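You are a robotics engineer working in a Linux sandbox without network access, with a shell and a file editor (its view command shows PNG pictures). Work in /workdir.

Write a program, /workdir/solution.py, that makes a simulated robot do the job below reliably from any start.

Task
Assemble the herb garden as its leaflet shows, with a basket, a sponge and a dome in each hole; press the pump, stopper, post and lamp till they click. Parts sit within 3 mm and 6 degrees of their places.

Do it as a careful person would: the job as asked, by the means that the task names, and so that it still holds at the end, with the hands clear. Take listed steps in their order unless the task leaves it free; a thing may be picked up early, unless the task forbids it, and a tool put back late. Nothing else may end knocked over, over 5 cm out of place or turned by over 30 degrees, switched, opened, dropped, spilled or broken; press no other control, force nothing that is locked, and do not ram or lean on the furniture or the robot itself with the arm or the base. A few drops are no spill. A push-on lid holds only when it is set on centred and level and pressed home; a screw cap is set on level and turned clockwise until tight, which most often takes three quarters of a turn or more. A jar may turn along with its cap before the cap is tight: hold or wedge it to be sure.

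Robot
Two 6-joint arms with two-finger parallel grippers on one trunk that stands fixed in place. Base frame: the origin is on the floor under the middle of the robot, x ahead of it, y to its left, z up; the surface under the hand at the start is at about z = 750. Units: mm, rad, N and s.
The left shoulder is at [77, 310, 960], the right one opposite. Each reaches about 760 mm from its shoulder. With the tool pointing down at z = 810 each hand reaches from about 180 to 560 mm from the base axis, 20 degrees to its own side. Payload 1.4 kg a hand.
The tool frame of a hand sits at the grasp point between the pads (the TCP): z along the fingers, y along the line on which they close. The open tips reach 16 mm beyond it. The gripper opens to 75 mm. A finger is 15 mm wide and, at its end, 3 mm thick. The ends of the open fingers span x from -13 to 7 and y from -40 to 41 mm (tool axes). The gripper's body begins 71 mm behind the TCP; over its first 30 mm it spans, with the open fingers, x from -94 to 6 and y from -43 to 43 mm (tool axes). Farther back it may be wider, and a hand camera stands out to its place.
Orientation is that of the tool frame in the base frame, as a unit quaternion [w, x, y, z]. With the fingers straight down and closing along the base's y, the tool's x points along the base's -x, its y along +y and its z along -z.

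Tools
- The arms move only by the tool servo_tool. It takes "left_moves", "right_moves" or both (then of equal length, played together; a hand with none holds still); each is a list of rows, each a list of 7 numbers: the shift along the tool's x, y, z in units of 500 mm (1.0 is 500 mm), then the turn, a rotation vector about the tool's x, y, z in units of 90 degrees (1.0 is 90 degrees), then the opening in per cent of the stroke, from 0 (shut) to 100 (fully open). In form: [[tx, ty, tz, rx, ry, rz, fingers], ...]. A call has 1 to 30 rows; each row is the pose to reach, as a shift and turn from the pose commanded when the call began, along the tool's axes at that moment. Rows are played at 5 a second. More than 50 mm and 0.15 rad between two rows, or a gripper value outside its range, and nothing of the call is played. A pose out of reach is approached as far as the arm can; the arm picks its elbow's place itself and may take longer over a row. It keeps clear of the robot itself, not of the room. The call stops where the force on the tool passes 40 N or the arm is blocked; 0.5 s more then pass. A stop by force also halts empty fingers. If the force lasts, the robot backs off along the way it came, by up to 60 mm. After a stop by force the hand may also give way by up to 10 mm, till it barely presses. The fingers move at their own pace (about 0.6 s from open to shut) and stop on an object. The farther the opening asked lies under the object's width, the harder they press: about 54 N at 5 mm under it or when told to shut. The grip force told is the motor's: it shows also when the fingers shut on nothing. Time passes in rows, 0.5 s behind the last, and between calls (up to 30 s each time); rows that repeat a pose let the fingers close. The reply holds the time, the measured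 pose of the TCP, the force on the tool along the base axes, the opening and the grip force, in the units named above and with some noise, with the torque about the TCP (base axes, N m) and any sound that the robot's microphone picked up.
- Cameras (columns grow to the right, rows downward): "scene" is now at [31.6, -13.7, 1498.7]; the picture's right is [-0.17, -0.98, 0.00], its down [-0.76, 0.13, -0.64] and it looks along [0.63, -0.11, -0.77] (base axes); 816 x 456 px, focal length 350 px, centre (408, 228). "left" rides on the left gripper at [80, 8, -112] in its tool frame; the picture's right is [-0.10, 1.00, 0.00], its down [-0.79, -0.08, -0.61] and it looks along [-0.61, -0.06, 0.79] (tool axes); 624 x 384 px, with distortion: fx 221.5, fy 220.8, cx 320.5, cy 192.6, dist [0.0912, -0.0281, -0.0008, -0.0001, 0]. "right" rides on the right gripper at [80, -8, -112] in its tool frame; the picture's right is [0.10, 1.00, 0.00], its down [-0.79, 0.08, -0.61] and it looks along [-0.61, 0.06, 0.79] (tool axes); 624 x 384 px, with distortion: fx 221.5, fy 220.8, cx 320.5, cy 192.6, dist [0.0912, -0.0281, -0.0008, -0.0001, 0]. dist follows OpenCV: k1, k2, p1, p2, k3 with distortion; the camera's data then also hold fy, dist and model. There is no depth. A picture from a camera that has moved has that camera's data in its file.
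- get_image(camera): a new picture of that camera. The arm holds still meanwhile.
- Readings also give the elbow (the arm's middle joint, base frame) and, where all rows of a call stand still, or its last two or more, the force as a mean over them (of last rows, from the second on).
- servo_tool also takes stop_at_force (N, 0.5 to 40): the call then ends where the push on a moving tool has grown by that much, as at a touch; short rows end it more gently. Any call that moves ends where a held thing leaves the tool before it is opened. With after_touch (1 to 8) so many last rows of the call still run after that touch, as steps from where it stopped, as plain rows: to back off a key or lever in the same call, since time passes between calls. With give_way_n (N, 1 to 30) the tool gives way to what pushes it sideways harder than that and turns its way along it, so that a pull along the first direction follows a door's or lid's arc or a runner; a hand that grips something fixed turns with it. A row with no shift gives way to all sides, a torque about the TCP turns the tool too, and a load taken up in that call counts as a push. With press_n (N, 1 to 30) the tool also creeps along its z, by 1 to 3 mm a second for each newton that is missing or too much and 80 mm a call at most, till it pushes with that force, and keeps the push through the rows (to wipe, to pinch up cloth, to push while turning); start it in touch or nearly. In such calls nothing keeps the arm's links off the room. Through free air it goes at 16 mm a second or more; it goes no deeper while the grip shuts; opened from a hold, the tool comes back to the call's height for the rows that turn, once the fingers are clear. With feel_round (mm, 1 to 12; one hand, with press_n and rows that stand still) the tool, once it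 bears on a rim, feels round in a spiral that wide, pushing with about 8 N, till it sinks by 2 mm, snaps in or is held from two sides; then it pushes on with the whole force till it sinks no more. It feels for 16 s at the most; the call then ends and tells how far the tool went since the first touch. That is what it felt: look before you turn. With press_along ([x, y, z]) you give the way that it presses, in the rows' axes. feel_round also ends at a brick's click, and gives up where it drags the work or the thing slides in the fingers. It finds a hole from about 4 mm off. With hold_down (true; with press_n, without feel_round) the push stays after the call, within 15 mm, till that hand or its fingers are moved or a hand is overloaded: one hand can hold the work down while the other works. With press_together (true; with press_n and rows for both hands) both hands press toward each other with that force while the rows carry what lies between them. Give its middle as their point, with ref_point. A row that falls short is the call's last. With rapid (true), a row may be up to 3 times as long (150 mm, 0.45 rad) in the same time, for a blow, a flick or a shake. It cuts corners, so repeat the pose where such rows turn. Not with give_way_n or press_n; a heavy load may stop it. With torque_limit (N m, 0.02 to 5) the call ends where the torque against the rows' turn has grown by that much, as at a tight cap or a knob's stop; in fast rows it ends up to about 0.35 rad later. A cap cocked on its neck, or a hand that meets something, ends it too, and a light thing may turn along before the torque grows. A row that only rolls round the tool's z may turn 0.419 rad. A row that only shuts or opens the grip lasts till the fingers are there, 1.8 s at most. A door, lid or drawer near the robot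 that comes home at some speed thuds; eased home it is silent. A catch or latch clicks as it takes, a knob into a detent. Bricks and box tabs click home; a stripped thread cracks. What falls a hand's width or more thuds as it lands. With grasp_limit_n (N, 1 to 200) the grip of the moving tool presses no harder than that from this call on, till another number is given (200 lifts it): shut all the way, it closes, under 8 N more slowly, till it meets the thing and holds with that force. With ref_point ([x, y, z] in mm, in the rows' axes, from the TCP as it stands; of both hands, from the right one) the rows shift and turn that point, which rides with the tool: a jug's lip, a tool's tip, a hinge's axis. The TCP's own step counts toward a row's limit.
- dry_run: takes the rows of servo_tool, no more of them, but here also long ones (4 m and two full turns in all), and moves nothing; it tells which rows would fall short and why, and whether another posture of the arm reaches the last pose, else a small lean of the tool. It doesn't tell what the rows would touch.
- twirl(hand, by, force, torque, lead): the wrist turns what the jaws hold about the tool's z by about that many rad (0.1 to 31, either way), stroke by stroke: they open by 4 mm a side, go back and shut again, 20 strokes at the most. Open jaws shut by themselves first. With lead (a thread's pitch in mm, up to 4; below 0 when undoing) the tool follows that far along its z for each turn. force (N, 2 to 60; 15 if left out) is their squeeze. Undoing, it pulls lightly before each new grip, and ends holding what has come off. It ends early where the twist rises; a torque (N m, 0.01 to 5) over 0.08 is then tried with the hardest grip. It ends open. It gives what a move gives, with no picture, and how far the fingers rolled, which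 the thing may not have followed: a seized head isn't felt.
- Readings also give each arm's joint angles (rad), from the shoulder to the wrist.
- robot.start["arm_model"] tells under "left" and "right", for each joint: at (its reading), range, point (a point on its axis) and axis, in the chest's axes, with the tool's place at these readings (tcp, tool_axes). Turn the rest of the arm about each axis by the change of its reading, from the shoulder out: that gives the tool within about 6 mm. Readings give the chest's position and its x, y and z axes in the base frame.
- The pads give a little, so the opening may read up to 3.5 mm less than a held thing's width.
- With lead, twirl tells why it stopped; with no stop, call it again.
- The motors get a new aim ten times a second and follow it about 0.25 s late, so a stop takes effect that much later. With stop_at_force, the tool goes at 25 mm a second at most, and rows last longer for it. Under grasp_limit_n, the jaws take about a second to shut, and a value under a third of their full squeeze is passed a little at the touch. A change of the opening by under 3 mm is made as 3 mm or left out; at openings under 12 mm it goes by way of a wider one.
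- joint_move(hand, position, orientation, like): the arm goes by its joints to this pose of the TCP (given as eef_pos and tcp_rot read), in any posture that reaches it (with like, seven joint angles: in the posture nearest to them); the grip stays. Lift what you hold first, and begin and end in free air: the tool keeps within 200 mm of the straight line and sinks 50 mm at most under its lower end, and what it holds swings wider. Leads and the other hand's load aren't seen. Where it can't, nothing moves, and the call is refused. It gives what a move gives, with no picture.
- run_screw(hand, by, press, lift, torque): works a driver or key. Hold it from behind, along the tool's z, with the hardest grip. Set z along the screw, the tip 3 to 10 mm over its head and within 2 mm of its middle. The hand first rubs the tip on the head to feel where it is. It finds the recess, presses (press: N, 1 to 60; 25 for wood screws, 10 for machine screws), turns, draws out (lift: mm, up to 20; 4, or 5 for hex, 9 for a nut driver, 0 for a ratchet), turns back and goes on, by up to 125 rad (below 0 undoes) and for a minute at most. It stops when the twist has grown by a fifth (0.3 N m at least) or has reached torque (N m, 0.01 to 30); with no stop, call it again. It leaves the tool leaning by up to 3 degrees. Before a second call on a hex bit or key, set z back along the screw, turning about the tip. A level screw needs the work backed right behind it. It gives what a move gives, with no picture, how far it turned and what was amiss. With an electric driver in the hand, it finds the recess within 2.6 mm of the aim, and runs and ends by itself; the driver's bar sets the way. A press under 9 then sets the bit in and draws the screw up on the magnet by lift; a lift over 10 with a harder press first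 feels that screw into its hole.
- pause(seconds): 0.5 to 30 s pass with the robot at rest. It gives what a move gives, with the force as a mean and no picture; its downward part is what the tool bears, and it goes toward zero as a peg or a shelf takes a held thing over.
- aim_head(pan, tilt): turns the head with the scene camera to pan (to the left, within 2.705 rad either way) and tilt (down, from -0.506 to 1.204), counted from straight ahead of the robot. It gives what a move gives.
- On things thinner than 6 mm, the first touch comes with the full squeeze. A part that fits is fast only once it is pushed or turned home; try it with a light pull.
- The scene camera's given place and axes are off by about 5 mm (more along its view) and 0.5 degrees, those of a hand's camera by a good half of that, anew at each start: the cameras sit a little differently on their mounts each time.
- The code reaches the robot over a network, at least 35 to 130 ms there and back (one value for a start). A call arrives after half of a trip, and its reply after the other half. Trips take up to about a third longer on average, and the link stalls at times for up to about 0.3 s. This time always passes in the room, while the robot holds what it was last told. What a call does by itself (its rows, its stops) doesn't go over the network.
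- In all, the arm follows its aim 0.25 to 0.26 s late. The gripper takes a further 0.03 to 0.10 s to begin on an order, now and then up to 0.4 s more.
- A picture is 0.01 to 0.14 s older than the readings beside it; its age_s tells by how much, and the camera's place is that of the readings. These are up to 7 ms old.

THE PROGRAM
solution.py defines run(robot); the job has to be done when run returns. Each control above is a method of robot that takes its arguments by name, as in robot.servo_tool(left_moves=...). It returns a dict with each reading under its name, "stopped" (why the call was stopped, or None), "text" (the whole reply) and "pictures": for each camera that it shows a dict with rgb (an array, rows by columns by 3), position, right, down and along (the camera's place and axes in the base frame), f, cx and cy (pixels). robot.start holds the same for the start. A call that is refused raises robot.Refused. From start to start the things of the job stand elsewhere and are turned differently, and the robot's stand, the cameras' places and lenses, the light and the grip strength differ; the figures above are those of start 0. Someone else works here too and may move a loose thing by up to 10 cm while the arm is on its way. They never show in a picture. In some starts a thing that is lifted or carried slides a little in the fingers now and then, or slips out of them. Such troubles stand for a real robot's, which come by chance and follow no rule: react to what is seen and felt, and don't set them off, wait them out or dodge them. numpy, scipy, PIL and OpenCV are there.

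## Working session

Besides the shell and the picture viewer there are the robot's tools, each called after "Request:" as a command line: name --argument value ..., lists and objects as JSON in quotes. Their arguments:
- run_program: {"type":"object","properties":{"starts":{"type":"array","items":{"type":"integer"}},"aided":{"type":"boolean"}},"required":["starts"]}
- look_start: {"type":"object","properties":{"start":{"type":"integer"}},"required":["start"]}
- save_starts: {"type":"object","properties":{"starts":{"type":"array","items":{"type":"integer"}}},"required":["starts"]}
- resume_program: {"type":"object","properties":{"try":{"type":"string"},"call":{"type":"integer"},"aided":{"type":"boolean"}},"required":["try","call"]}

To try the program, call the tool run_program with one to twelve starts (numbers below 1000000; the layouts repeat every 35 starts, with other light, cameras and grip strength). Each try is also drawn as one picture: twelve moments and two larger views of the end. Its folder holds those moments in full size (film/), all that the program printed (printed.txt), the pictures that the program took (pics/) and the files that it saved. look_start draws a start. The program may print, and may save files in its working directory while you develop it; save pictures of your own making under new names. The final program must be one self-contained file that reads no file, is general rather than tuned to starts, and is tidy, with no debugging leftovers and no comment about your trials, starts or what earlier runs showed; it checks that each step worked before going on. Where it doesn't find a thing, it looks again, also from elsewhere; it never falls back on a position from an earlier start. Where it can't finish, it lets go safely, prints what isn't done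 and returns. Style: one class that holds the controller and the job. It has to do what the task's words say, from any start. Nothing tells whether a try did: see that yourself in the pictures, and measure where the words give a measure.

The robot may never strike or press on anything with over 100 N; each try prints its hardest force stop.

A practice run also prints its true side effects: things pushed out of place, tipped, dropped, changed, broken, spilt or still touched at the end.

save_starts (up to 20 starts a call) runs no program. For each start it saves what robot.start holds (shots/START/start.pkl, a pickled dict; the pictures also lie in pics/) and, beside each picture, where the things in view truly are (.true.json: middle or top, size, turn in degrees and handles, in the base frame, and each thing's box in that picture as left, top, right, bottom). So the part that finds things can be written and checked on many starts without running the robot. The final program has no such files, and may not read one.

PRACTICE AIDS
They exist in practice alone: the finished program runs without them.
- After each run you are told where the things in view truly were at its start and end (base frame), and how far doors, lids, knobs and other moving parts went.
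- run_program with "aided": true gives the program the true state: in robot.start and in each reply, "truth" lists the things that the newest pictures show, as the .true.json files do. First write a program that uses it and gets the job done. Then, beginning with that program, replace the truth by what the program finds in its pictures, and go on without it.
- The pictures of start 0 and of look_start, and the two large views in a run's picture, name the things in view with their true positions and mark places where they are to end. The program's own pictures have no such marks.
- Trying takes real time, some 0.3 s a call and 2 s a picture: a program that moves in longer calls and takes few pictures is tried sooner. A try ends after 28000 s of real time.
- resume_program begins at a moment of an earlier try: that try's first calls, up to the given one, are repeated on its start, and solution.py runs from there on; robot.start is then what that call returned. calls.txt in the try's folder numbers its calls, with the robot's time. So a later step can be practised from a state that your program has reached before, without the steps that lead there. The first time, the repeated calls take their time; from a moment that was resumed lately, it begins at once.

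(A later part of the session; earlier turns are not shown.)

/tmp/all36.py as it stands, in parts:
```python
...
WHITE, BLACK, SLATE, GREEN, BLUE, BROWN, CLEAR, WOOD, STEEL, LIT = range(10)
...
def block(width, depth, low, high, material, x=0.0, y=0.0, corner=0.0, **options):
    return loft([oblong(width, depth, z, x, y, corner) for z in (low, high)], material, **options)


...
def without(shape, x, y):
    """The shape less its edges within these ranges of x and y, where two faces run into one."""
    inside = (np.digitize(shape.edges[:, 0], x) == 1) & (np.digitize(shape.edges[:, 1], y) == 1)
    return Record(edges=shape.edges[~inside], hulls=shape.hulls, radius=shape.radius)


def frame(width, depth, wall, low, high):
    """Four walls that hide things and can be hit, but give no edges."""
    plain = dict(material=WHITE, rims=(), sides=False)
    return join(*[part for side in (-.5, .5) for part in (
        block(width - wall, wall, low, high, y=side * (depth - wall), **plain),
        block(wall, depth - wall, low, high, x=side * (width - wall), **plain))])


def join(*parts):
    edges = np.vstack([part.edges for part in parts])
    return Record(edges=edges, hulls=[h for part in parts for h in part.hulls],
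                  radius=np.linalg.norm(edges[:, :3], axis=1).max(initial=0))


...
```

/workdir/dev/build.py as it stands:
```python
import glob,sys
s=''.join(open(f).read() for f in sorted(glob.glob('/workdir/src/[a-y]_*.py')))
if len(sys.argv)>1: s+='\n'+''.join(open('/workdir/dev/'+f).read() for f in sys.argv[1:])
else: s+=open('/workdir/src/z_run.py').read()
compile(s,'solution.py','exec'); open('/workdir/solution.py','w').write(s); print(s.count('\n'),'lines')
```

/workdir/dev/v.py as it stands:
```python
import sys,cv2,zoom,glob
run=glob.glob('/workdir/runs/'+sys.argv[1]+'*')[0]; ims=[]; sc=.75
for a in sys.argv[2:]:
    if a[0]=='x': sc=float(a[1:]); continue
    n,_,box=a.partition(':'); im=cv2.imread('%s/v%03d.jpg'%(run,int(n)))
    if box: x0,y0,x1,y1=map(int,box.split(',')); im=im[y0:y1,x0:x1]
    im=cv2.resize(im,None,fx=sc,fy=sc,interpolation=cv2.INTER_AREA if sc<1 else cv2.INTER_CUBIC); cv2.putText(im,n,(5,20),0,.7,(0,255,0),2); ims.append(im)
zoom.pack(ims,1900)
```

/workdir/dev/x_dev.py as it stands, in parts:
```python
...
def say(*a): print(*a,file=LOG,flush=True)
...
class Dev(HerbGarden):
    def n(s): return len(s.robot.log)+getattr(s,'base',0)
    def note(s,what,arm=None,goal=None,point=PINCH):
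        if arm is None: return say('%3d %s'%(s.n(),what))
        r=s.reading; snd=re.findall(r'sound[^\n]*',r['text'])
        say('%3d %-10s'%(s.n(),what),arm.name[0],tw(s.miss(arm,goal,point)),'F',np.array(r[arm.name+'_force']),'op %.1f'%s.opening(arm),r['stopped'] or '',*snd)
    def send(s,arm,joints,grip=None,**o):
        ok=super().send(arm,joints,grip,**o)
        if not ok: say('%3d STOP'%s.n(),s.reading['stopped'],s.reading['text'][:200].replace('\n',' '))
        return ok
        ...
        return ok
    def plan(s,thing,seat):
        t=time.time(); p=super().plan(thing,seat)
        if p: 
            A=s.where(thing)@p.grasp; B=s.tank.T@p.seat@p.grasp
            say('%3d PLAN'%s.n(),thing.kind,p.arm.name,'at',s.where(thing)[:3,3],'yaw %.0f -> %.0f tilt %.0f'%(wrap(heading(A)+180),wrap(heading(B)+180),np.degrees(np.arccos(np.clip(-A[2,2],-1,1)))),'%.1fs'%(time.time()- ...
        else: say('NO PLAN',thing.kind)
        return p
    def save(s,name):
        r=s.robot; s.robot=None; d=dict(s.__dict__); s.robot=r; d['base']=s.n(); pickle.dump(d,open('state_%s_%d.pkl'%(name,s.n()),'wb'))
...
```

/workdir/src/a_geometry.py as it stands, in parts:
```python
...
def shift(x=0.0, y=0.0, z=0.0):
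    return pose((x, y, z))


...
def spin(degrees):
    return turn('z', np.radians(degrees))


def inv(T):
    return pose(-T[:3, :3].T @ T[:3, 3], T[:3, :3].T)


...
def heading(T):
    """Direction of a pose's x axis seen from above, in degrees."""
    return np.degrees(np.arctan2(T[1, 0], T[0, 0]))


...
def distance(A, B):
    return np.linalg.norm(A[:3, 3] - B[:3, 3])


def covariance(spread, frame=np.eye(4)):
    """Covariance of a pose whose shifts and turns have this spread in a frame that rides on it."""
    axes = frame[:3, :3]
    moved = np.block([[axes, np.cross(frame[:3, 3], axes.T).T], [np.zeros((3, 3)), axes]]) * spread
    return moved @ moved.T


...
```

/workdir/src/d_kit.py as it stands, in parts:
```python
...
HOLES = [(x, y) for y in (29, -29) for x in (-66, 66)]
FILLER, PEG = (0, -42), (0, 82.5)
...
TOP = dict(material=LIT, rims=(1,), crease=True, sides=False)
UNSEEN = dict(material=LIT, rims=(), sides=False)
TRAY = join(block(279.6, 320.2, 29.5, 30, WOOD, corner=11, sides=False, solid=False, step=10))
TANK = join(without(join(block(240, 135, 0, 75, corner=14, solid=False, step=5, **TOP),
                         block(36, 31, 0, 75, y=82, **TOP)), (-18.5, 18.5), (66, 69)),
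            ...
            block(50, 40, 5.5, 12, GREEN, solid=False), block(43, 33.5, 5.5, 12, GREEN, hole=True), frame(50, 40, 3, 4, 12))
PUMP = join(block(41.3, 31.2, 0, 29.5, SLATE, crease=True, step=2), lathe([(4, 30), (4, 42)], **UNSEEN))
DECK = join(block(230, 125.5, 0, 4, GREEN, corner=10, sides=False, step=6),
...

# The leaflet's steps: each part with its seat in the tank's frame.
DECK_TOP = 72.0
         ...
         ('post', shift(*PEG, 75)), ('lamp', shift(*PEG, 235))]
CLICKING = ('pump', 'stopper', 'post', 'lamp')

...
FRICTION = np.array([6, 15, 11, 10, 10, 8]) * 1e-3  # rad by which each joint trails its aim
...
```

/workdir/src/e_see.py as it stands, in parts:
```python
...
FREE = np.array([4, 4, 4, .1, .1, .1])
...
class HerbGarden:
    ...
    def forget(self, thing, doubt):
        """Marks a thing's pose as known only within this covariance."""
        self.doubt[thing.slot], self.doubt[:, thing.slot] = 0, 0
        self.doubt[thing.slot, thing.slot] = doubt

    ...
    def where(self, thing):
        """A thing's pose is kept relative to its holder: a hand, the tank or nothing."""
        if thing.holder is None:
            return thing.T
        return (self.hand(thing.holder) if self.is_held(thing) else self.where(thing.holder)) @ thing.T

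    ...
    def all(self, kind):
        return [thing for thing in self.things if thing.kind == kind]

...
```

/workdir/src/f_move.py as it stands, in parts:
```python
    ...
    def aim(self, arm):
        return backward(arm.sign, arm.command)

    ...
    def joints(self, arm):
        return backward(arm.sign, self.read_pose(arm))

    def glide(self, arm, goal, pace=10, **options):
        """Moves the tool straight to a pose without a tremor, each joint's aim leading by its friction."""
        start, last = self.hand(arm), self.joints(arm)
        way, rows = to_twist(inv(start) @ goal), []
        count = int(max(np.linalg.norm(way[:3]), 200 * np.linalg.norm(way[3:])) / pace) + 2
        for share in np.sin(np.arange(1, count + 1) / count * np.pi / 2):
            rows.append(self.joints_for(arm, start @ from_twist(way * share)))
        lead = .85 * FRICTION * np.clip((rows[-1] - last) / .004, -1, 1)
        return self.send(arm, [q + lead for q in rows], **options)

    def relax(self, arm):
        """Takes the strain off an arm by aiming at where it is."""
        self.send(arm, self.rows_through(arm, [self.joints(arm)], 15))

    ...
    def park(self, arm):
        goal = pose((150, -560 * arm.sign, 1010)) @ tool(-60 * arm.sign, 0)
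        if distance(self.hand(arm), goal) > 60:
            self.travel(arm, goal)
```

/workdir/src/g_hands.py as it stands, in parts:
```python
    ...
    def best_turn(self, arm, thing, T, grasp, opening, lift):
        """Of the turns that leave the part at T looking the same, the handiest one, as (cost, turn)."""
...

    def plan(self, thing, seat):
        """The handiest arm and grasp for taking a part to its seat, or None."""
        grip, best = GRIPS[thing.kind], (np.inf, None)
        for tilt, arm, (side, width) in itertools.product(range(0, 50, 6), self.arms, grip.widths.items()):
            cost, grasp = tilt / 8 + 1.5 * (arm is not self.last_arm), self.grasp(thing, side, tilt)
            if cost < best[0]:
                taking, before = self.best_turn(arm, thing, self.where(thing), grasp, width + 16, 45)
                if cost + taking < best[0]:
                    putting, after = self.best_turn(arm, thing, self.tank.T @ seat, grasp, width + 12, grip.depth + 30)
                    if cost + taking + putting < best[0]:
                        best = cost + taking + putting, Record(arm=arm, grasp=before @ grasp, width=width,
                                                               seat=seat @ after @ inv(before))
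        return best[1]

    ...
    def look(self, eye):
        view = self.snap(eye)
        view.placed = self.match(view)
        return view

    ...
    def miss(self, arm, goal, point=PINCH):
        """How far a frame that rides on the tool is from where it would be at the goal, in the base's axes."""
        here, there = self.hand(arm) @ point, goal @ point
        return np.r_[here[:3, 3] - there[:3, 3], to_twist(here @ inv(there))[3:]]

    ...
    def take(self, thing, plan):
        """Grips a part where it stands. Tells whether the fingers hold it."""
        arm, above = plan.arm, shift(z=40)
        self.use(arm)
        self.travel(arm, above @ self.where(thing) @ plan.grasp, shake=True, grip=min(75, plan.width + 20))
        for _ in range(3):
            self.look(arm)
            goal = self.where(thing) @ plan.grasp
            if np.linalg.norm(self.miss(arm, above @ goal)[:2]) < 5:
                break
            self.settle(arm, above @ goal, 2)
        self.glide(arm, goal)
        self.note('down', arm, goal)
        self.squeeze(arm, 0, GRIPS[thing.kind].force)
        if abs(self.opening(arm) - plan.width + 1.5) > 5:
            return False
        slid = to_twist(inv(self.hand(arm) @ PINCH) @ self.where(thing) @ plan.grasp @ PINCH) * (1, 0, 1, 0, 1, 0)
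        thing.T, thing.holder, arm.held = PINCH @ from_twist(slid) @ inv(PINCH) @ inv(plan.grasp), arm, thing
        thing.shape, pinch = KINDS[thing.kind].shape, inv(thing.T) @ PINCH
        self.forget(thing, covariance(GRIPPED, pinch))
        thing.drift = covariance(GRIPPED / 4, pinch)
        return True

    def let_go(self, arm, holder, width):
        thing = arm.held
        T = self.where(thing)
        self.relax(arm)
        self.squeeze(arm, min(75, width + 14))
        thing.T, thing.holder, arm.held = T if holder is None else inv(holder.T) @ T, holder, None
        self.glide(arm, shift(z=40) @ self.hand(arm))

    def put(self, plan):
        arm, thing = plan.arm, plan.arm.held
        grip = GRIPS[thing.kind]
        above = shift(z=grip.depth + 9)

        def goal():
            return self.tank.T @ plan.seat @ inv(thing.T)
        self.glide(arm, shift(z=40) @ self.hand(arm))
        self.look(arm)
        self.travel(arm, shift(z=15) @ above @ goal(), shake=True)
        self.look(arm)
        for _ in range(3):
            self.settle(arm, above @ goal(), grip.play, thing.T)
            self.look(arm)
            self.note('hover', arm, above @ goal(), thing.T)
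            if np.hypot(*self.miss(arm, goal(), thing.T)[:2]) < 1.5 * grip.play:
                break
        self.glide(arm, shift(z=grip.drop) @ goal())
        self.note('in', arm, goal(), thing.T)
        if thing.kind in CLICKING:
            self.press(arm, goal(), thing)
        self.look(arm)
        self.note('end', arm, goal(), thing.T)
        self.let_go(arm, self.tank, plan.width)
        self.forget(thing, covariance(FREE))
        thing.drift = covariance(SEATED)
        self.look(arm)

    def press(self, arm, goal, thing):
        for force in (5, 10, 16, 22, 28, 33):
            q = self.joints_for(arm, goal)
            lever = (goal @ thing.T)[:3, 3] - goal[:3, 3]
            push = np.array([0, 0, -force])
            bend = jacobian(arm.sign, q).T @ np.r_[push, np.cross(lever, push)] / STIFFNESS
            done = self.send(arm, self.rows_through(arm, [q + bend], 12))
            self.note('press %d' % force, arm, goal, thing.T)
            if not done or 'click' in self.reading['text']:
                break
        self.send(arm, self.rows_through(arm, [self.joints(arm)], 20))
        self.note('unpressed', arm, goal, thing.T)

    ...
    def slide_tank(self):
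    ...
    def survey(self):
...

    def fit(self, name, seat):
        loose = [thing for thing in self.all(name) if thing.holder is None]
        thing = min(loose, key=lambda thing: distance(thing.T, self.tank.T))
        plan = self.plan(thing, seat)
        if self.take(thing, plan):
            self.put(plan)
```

View /workdir/dev/m.png

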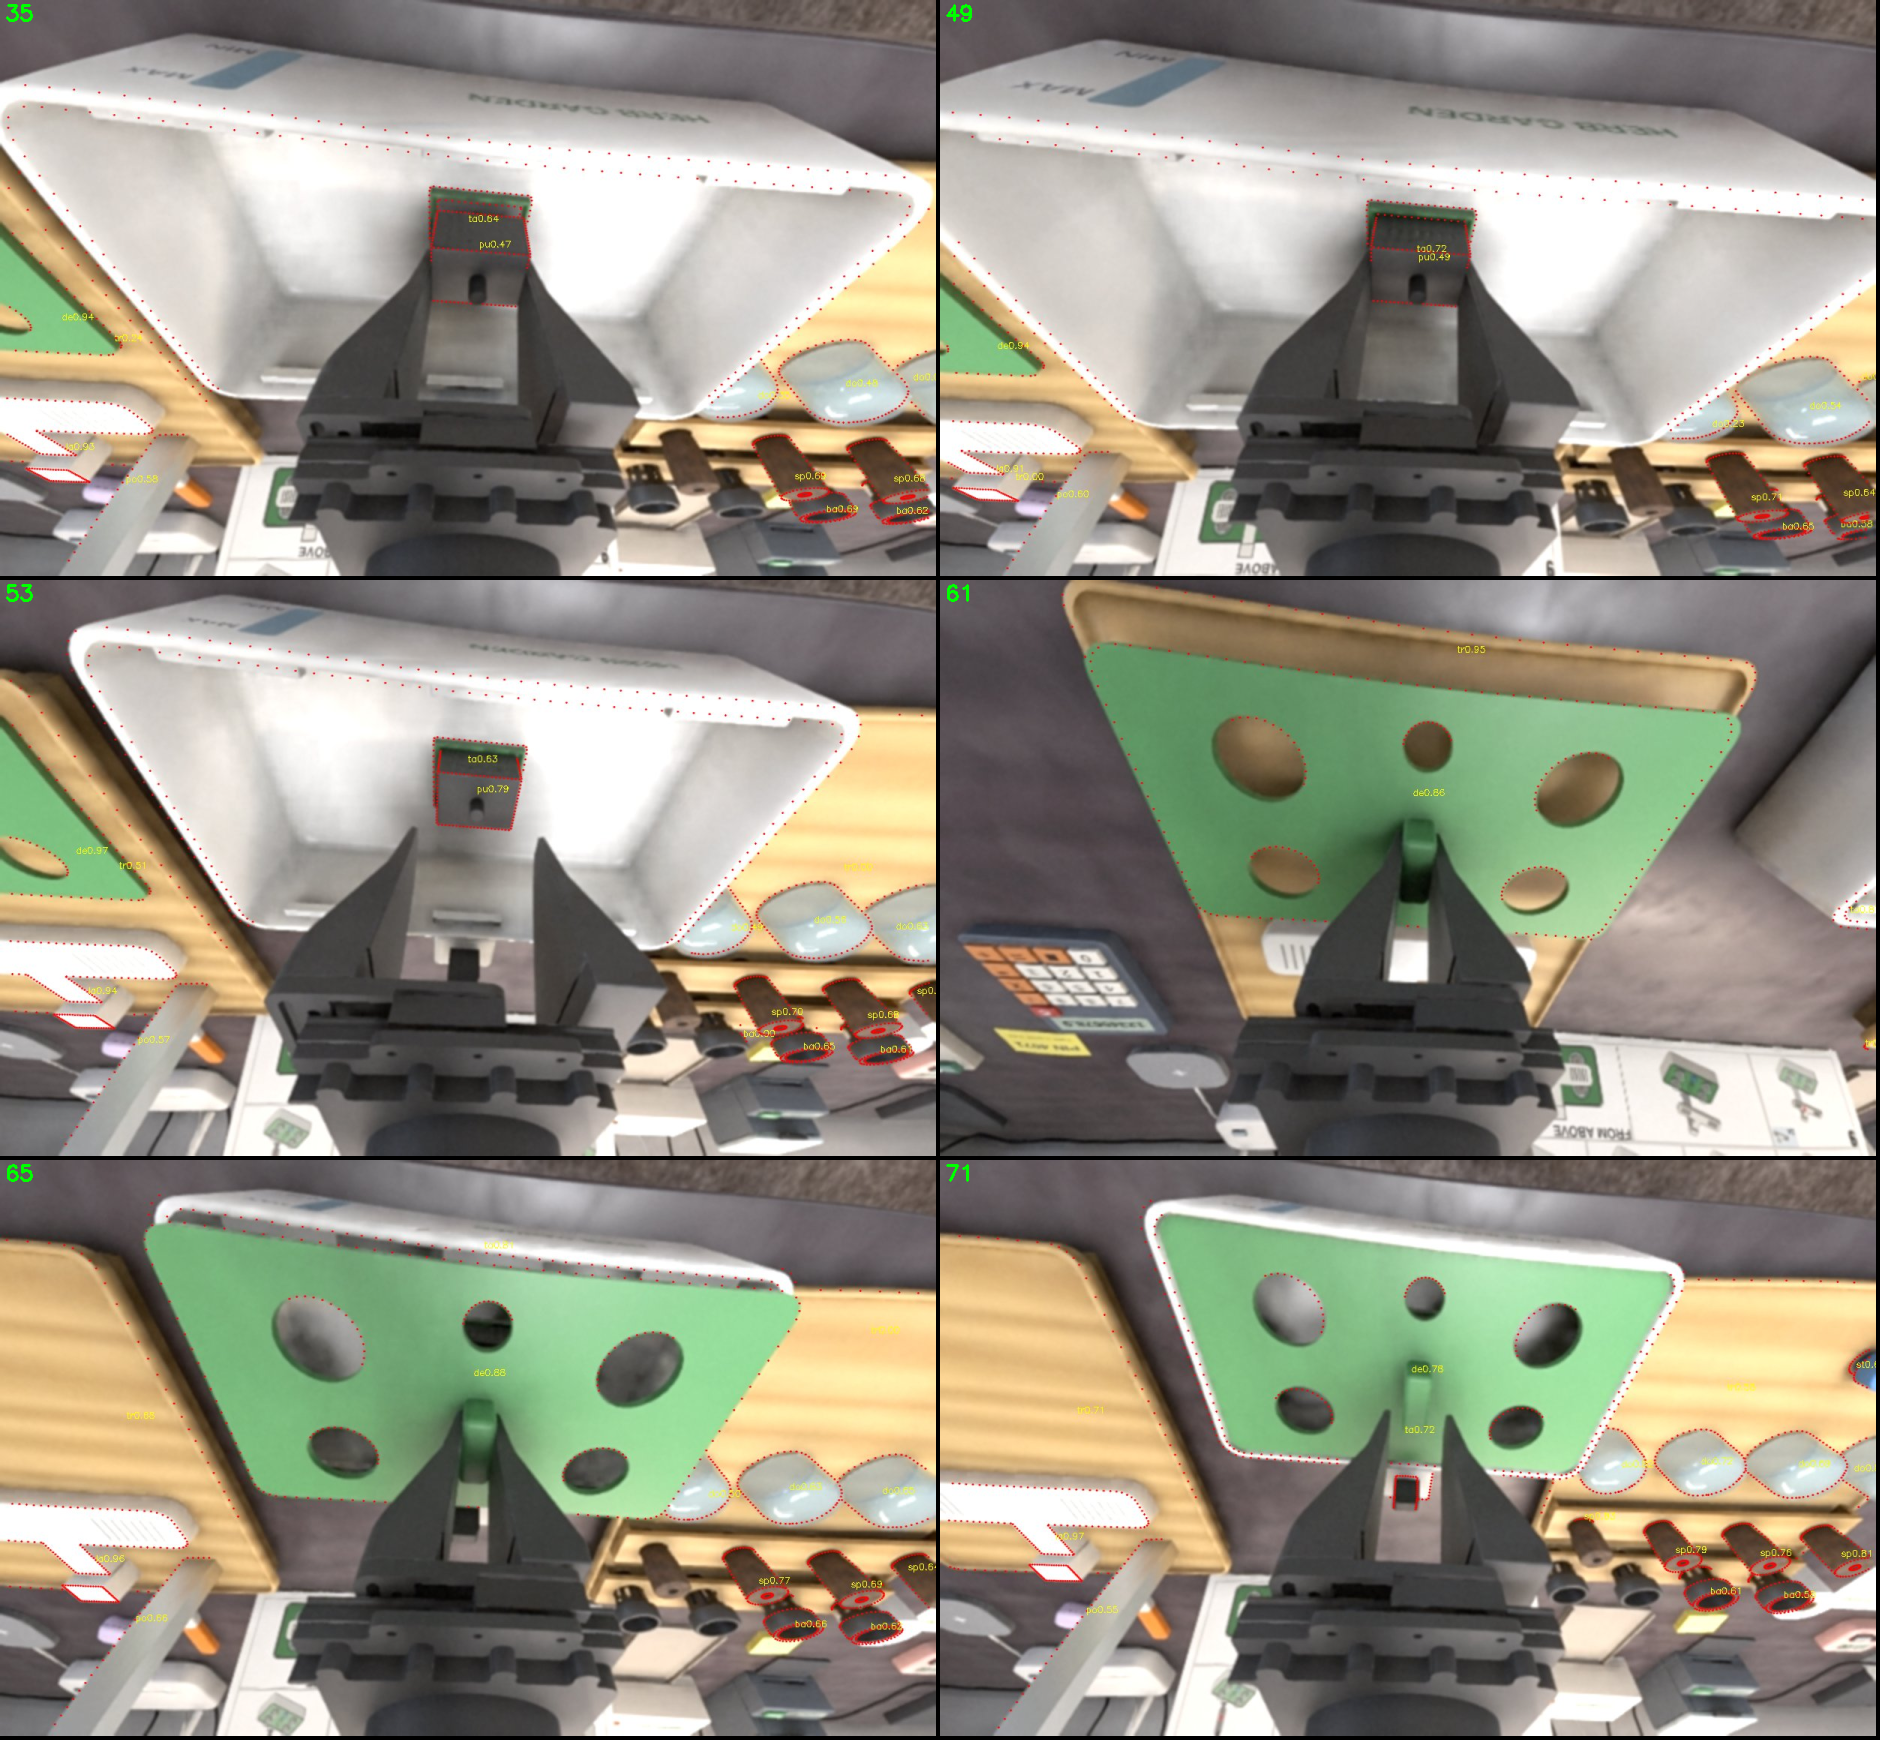

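```bash
cd /workdir; cat > dev/ed.py <<'EOF'
def sub(f,a,b,n=1):
    f='/workdir/src/'+{'a':'a_geometry','b':'b_shapes','c':'c_camera','d':'d_kit','e':'e_see','f':'f_move','g':'g_hands','h':'h_job'}.get(f,f)+'.py'
    s=open(f).read(); assert s.count(a)>=1,(f,a); open(f,'w').write(s.replace(a,b,n))
def between(f,a,b,new):
    f='/workdir/src/'+{'a':'a_geometry','b':'b_shapes','c':'c_camera','d':'d_kit','e':'e_see','f':'f_move','g':'g_hands','h':'h_job'}.get(f,f)+'.py'
    s=open(f).read(); i=s.index(a); j=s.index(b,i) if b else len(s); open(f,'w').write(s[:i]+new+s[j:])
EOF
cd dev; python3 - <<'EOF'
from ed import *
between('d','TANK = join','PUMP = join','''COVERED_TANK = join(without(join(block(240, 135, 0, 75, corner=14, solid=False, step=5, **TOP),
                                 block(36, 31, 0, 75, y=82, **TOP)), (-18.5, 18.5), (66, 69)),
                    frame(240, 135, 4, 0, 75), block(232, 127, 0, 6, **UNSEEN), block(15, 15, 75, 96, BLACK, *PEG, step=2))
TANK = join(COVERED_TANK, block(231, 126, 6, 75, corner=10, hole=True, step=5, **TOP), frame(50, 40, 3, 6, 12),
            block(50, 40, 6, 12, GREEN, solid=False), block(43, 33.5, 6, 12, GREEN, hole=True))
''')
between('d',"# The leaflet's steps",'CLICKING','''# The leaflet's steps: the part, what it sits on, and its seat there.
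STEPS = [('pump', 'tank', shift(z=6)), ('deck', 'tank', shift(z=68)), ('stopper', 'deck', shift(*FILLER, -4)),
         *[(name, 'deck', shift(*hole, z)) for name, z in (('basket', -32), ('sponge', -30), ('dome', 4)) for hole in HOLES],
         ('post', 'tank', shift(*PEG, 75)), ('lamp', 'post', shift(z=160))]
''')
sub('g','def plan(self, thing, seat):','def plan(self, thing, base, seat):')
sub('g','self.best_turn(arm, thing, self.tank.T @ seat,','self.best_turn(arm, thing, self.where(base) @ seat,')
sub('g','seat=seat @ after @ inv(before))','base=base, seat=seat @ after @ inv(before))')
sub('g','return self.tank.T @ plan.seat @ inv(thing.T)','return self.where(plan.base) @ plan.seat @ inv(thing.T)')
sub('g',"if not done or 'click' in self.reading['text']:","if not done or 'snap' in self.reading.get('heard', ''):")
sub('g','''        self.let_go(arm, self.tank, plan.width)
        self.forget(thing, covariance(FREE))
''','''        self.let_go(arm, self.tank, plan.width)
        thing.T = inv(self.tank.T) @ self.where(plan.base) @ plan.seat
        self.forget(thing, covariance([.7, .7, .05, 1e-4, 1e-4, .005]))
        if thing.kind == 'deck':
            self.tank.shape = COVERED_TANK
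''')
between('g','    def fit(self',None,'''    def fit(self, name, base, seat):
        loose = [thing for thing in self.all(name) if thing.holder is None]
        thing, base = min(loose, key=lambda thing: distance(thing.T, self.tank.T)), self.all(base)[0]
        if name == 'lamp':
            seat = spin(-90 * round(heading(base.T) / 90)) @ seat
        plan = self.plan(thing, base, seat)
        if self.take(thing, plan):
            self.put(plan)
''')
between('f',"        lead = .85 * FRICTION","    def relax",'''        way = np.clip((rows[-1] - last) / .004, -1, 1)
        done = self.send(arm, [q + .85 * FRICTION * way for q in rows], **options)
        if done and exact and abs(self.miss(arm, goal)[2]) > 1.2:
            short = rows[-1] - self.joints(arm)
            done = self.send(arm, [self.aim(arm) + short * (short * way > 0)] * 2)
        return done

''')
sub('f','def glide(self, arm, goal, pace=10, **options)','def glide(self, arm, goal, exact=False, pace=10, **options)')
sub('g',"        self.glide(arm, goal)\n","        self.glide(arm, goal, exact=True)\n")
s=open('x_dev.py').read().replace("def plan(s,thing,seat):","def plan(s,thing,base,seat):").replace("super().plan(thing,seat)","super().plan(thing,base,seat)").replace("B=s.tank.T@p.seat","B=s.where(base)@p.seat").replace("snd=re.findall(r'sound[^\\n]*',r['text'])","snd=[r.get('heard','')]")
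s=s.replace("        if not ok: say(","        if s.reading.get('heard'): say('%3d HEARD'%s.n(),repr(s.reading['heard']))\n        if not ok: say(")
open('x_dev.py','w').write(s)
EOF
cat > x_1.py <<'EOF'
def job(g):
    g.survey(); g.save('survey'); g.slide_tank(); g.save('tank')
    for i,step in enumerate(STEPS):
        g.fit(*step); g.save('s%d'%i)
    for a in g.arms: g.park(a)
    g.look(g.head)
    for t in g.robot.truth or []: say(t)
EOF
python3 build.py x_dev.py x_1.py
```

```text
1190 lines
```

Request:
run_program --starts '[1]' --aided true

```text
start 1: the program ran to its end; ended at 347 s after 177 calls; force stops 0; side effects: none; picture: runs/012_start1/film.png
truly, at the start (base frame, mm): garden tank middle [527.0, -197.0, 798.0], turned -79.0 degrees; planting deck middle [398.0, -495.0, 787.0], turned -90.0 degrees; net basket middle [574.0, 217.0, 798.0], turned -87.0 degrees; seed sponge middle [502.0, 213.0, 802.0], turned -87.0 degrees; sprouting dome middle [426.0, 212.0, 792.0], turned -87.0 degrees; net basket middle [577.0, 146.0, 798.0], turned -87.0 degrees; seed sponge middle [505.0, 143.0, 802.0], turned -87.0 degrees; sprouting dome middle [429.0, 139.0, 792.0], turned -87.0 degrees; net basket middle [581.0, 75.0, 798.0], turned -87.0 degrees; seed sponge middle [509.0, 72.0, 802.0], turned -87.0 degrees; sprouting dome middle [433.0, 67.0, 792.0], turned -87.0 degrees; net basket middle [585.0, 4.0, 798.0], turned -87.0 degrees; seed sponge middle [513.0, 1.0, 802.0], turned -87.0 degrees; sprouting dome middle [437.0, -5.0, 792.0], turned -87.0 degrees; water pump middle [353.0, 29.0, 795.0], turned -87.0 degrees; filler stopper middle [347.0, 139.0, 784.0], turned -87.0 degrees
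truly, at the end (base frame, mm): garden tank middle [372.0, -167.0, 798.0], turned -91.0 degrees; planting deck middle [358.0, -168.0, 831.0], turned -91.0 degrees; net basket middle [328.0, -234.0, 811.0], turned -133.0 degrees; seed sponge middle [501.0, 213.0, 802.0], turned -87.0 degrees; seed sponge middle [505.0, 142.0, 802.0], turned -87.0 degrees; net basket middle [386.0, -234.0, 811.0], turned -134.0 degrees; seed sponge middle [509.0, 72.0, 802.0], turned -87.0 degrees; sprouting dome middle [433.0, 67.0, 792.0], turned -87.0 degrees; net basket middle [388.0, -103.0, 811.0], turned -90.0 degrees; seed sponge middle [512.0, 1.0, 802.0], turned -87.0 degrees; sprouting dome middle [437.0, -5.0, 792.0], turned -87.0 degrees; filler stopper middle [316.0, -168.0, 826.0], turned -116.0 degrees; lamp post middle [598.0, -415.0, 865.0], turned -90.0 degrees; grow lamp head middle [558.0, -495.0, 788.0], turned -90.0 degrees; lamp tray middle [480.0, -495.0, 765.0], turned -90.0 degrees; pod tray middle [459.0, 105.0, 771.0], turned -87.0 degrees
Traceback (most recent call last):
  File "solution.py", line 1181, in run
    try: job(g)
         ~~~^^^
  File "solution.py", line 1187, in job
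    g.fit(*step); g.save('s%d'%i)
    ~~~~~^^^^^^^
  File "solution.py", line 1126, in fit
    if self.take(thing, plan):
       ~~~~~~~~~^^^^^^^^^^^^^
  File "solution.py", line 983, in take
    arm, above = plan.arm, shift(z=40)
                 ^^^^^^^^
AttributeError: 'NoneType' object has no attribute 'arm'
```

```bash
cd /workdir/runs/012_start1; sed -n '/PLAN deck/,$p' dev.txt | cut -c1-150 | grep -v -e 'File' -e '~~' -e '\^\^'
```

```text
 49 PLAN deck right at [ 402.2 -494.3  774. ] yaw -0 -> -1 tilt 0 0.0s
 51  look r  [ -6.3  -7.4  -4.5 |  0.1  0.0  0.1]  ta90
 53  look r  [ -0.3   0.3  -0.3 | -0.0 -0.1  0.0]  ta89
 55 down       r [ -0.3  -0.4  -1.2 | -0.2 -0.0 -0.0] F [ 1.5 -0.6  3.1] op 32.3  
 58  look r FAILED [  0.0   0.0   0.0 |  0.0  0.0  0.0] held [ -0.0   0.0  -0.0 |  0.0  0.0  0.0] 0.87 ta89 de87
 60  look r  [ -0.1   3.8  -0.2 |  0.1 -0.4 -0.1] held [  0.0   0.1  -2.4 | -0.2  0.4 -0.2] 0.89 ta79 de88
 62  look r  [ -0.3   0.9  -0.2 |  0.1 -0.0  0.1] held [ -0.0  -0.0  -0.1 | -0.0 -0.0  0.0] 0.90 ta81 de89 do40
 62 hover      r [ -0.2   1.8  -1.4 |  0.0  0.1  0.2] F [ 0.7  0.  -0.9] op 13.6  
 65  look r  [ -0.2   0.3  -0.1 | -0.1  0.0  0.1] held [  0.0  -0.0  -0.0 |  0.0 -0.0 -0.0] 0.88 ta82 de88
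 65 hover      r [  0.0  -0.1   0.0 | -0.2 -0.1  0.0] F [ 1.6  0.7 -1.8] op 13.6  
 66 in         r [ -0.6   0.6   2.2 |  0.1 -0.5  0.0] F [-1.6 -0.4  2.4] op 13.6  
 67  look r  [  0.0  -0.5   1.5 | -0.1  0.2 -0.0] held [  0.0  -0.0   0.0 |  0.0  0.1  0.0] 0.71 ta88 de70
 67 end        r [ -1.1  -0.4   3.4 | -0.0 -0.2  0.0] F [-1.6 -0.4  2.4] op 13.6  
 71  look r  [  0.5   0.5   0.4 |  0.0 -0.0 -0.1]  ta78 de63
 71 PLAN stopper right at [351.7 139.7 774. ] yaw 59 -> 30 tilt 30 0.3s
 73  look r  [ -4.0   3.4  -3.5 | -0.1  0.0 -0.1]  
 75  look r  [ -0.9   0.9  -0.7 | -0.0 -0.0  0.1]  
 76 down       r [  0.8  -0.5   0.3 | -0.2 -0.0 -0.0] F [-0.6 -0.1  2.4] op 45.6  
 79  look r  [ -0.2  -0.1  -0.7 | -0.1 -0.0  0.0] held [ -1.0   0.0  -0.1 | -0.0  0.0  0.0] 0.45 st44
 81  look r  [ -1.6   3.5   6.7 |  0.1 -0.5  0.1] held [ -0.2   0.0   0.1 | -0.0  0.2  0.0] 0.55 tr41 tr44 ta86 de62 po28 st55 ba40 ba43
 84  look r  [  0.3  -0.2  -0.3 | -0.0 -0.0 -0.1] held [  0.2  -0.0  -0.2 | -0.0 -0.0  0.0] 0.67 tr29 tr38 ta85 de48 po40 st67 ba43
 84 hover      r [ -0.4  -0.3  -0.7 | -0.0  0.1 -0.1] F [-1.4 -1.1 -1. ] op 24.8  
 85 in         r [  0.8   0.5   2.2 |  0.2 -0.1 -0.2] F [1.3 0.1 6.2] op 24.8  
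 86 press 5    r [  0.8  -1.0   1.8 |  0.0 -0.2 -0.1] F [-1.4 -0.8  6.3] op 24.8  
 87 press 10   r [  0.9  -1.6   1.7 | -0.2 -0.2 -0.2] F [ 1.   0.6 10. ] op 24.8  
 88 press 16   r [  0.5  -2.7   1.2 | -0.5 -0.1 -0.0] F [ 0.1 -0.1 17.3] op 24.8  
 89 press 22   r [ -3.1  -5.5  -2.8 | -1.1  0.6 -0.1] F [ 0.5 -0.8 20.4] op 24.8  
 90 HEARD 'snap'
 90 press 28   r [ -4.8  -7.9  -4.5 | -1.6  1.0 -0.2] F [ 0.6 -1.8 24. ] op 24.8  snap
 91 HEARD 'pop'
 91 unpressed  r [  2.0  -1.0   2.1 |  0.0 -0.5 -0.2] F [0.7 2.5 2.8] op 24.8  pop
 92  look r  [ -0.1   0.6  -0.2 |  0.1  0.1  0.1] held [ -0.1  -0.0  -0.0 | -0.0  0.3  0.0] 0.76 tr30 tr39 ta79 de23 st76 ba26
 92 end        r [  1.6  -0.1   2.0 |  0.0 -0.1 -0.2] F [0.7 2.5 2.8] op 24.8  pop
 96  look r  [ -0.2  -0.1   1.4 | -0.2 -0.1 -0.1]  tr39 ta89 de53 po27 st41 ba44
 96 PLAN basket right at [590.6   6.2 774. ] yaw 30 -> 30 tilt 48 0.2s
 98  look r  [ -3.4  -2.3  -6.6 | -0.3  0.1 -0.1]  
100 down       r [ -0.8   1.0  -1.0 |  0.3 -0.0  0.3] F [-0.2  0.4  2.4] op 59.8  
103  look r  [ -0.1  -0.3  -0.4 | -0.1 -0.0  0.0] held [ -0.1   0.1  -0.0 | -0.0 -0.3  0.0] 0.42 ba41
105  look r  [  1.1   3.8   4.2 | -0.0 -0.3 -0.1] held [ -0.2  -0.0   0.1 | -0.0 -0.3  0.0] 0.43 ta68 de17 ba44 ba43
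111  look r  [ -1.9   0.3   0.5 | -0.0 -0.0  0.1] held [  0.1  -0.0   0.0 |  0.0  0.0 -0.0] 0.40 tr43 ta68 de43 st00 ba39
111 hover      r [ -3.7  -0.0   1.0 | -0.0 -0.0  0.4] F [-1.3 -0.6  0.4] op 38.8  
114  look r  [  0.8  -0.0  -0.5 |  0.0 -0.0 -0.0] held [  0.0   0.0  -0.0 |  0.0  0.1 -0.0] 0.40 ta70 de40 ba39 ba41
114 hover      r [  0.5  -0.7  -0.7 |  0.0 -0.0 -0.1] F [-1.4 -0.2 -0.4] op 38.8  
115 in         r [ -0.8  -0.3   4.5 | -0.1  0.1 -0.0] F [-2.  -2.4  6.9] op 38.8  
116  look r  [  1.4  -0.8  -2.1 |  0.1 -0.1 -0.1] held [ -0.0  -0.0  -0.0 |  0.0  0.1 -0.0] 0.32 tr37 ta67 de60 st17 ba26 ba32 ba29 sp20
116 end        r [  0.8  -1.3   2.7 | -0.1  0.0 -0.1] F [-2.  -2.4  6.9] op 38.8  
120  look r  [ -0.4  -0.1   1.3 | -0.0 -0.1  0.0]  ta61 de56 ba70
120 PLAN basket left at [586.1  77.1 774. ] yaw -14 -> -61 tilt 48 0.1s
124  look l  [ -1.4   0.8   2.5 |  0.0 -0.1 -0.0]  tr21
125 down       l [ -1.9   0.9  -0.5 |  0.0  0.2 -0.1] F [-1.2 -0.1  1.5] op 59.8  
128  look l  [ -0.5  -0.4  -0.2 |  0.1 -0.0 -0.0] held [  1.3   0.0   0.4 |  0.0 -1.3 -0.0] 0.56 tr06 ba56
130  look l  [  4.5   2.3  -0.1 |  0.5 -0.4 -0.3] held [ -0.1   0.0   0.0 |  0.0 -0.3 -0.1] 0.43 ta76 de71 ba42
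132  look l  [  0.6   0.1  -0.2 | -0.0 -0.0  0.0] held [ -0.0   0.0   0.0 |  0.0 -0.2 -0.0] 0.43 ta70 de77 ba42
132 hover      l [  0.6  -0.2   1.4 | -0.3 -0.1 -0.0] F [ 0.3 -0.5  0.7] op 38.4  
133 in         l [ -0.4   0.0   3.1 | -0.0 -0.0  0.1] F [-0.2 -0.5  1.9] op 38.4  
134  look l  [  0.0   0.6   0.0 | -0.0  0.1  0.0] held [  0.0  -0.0  -0.1 |  0.0 -0.2 -0.0] 0.43 ta66 de76 st10 ba43 ba06
134 end        l [ -0.4   0.5   3.1 | -0.3 -0.1  0.1] F [-0.2 -0.5  1.9] op 38.4  
138  look l  [  0.5   0.2  -0.3 |  0.1  0.0  0.1]  ta72 de71 st00 ba36
138 PLAN basket left at [581.4 147.6 774. ] yaw -14 -> -45 tilt 30 0.2s
140  look l  [ -0.7  -3.2   0.9 | -0.7 -0.2  0.3]  
142 down       l [ -0.6   1.3  -1.7 |  0.1 -0.0 -0.0] F [-2.9  0.2  1.1] op 60.2  
145  look l  [ -0.6  -1.2  -0.4 | -0.0 -0.0 -0.1] held [  1.3   0.1   0.5 |  0.0 -0.5 -0.0] 0.54 ba54
147  look l  [  1.0   1.8  -0.3 |  0.2 -0.2  0.2] held [ -0.2   0.0   0.0 | -0.0 -0.2  0.0] 0.26 ta87 de85 st56 ba55 ba26
151  look l  [ -0.8  -0.3  -0.1 |  0.0 -0.0 -0.1] held [ -0.2  -0.0  -0.3 |  0.0 -0.3 -0.0] 0.33 ta89 de91 st51 ba51 ba64 ba32
151 hover      l [  0.1  -1.3  -1.2 | -0.4 -0.2 -0.1] F [ 0.8 -3.4  0.6] op 38.8  
152 in         l [ -0.6  -0.1   4.0 | -0.2 -0.2  0.1] F [ 1.6 -3.   2.3] op 38.8  
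153  look l  [ -0.1  -0.0   0.1 | -0.1 -0.1  0.0] held [ -0.1  -0.0  -0.2 |  0.0 -0.1 -0.0] 0.30 ta82 de73 st39 ba45 ba66 ba30
153 end        l [ -0.0  -0.3   4.5 | -0.4 -0.4  0.1] F [ 1.6 -3.   2.3] op 38.8  
157  look l  [  0.5   0.3  -0.9 |  0.1  0.0  0.1]  ta80 de76 st51 ba54 ba62 ba39
157 PLAN basket left at [576.9 217.5 774. ] yaw -14 -> -60 tilt 48 0.1s
159  look l  [ -1.5  -4.7   2.8 | -0.3  0.2 -0.2]  
161  look l  [  0.2   0.4  -0.1 | -0.0  0.0  0.0]  
162 down       l [ -0.6  -0.4   0.2 |  0.0 -0.0 -0.0] F [-1.4 -0.3  1.9] op 59.5  
165  look l  [  0.2   0.7  -0.4 | -0.1  0.1  0.1] held [  1.1   0.1   0.3 |  0.0 -0.2 -0.1] 0.46 ba45 sp44
168  look l  [  4.1   1.8  -1.6 |  0.3 -0.3 -0.0] held [ -0.1   0.0   0.2 |  0.0 -0.1 -0.0] 0.31 ta67 de73 po34 st18 ba56 ba30
171  look l  [ -0.2  -0.1   0.2 |  0.0 -0.0 -0.0] held [ -0.1   0.0   0.2 |  0.0 -0.0 -0.0] 0.33 ta69 de79 po30 st19 ba55 ba33
171 hover      l [  0.1  -1.2   1.1 | -0.2  0.1 -0.2] F [ 1.  -1.2  0.6] op 38.1  
172 in         l [ -0.2   1.8   0.9 |  0.2 -0.1  0.3] F [-2.9  4.5  2.4] op 38.1  
173  look l  [ -1.2  -0.0   0.1 | -0.0 -0.0  0.1] held [  0.0   0.0  -0.1 | -0.0 -0.2  0.0] 0.36 ta42 po07 st24 ba40 ba36 ba26
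173 end        l [ -1.2   1.7   1.0 |  0.1 -0.2  0.4] F [-2.9  4.5  2.4] op 38.1  
177  look l  [ -0.1  -0.3  -1.1 |  0.1  0.0 -0.1]  ta72 po38 st20 ba51 ba37
NO PLAN sponge
Traceback (most recent call last):
AttributeError: 'NoneType' object has no attribute 'arm'
```

```bash
cd /workdir/dev; python3 v.py 012 84 92 105 116 147 173
```

```text
(no output)
```

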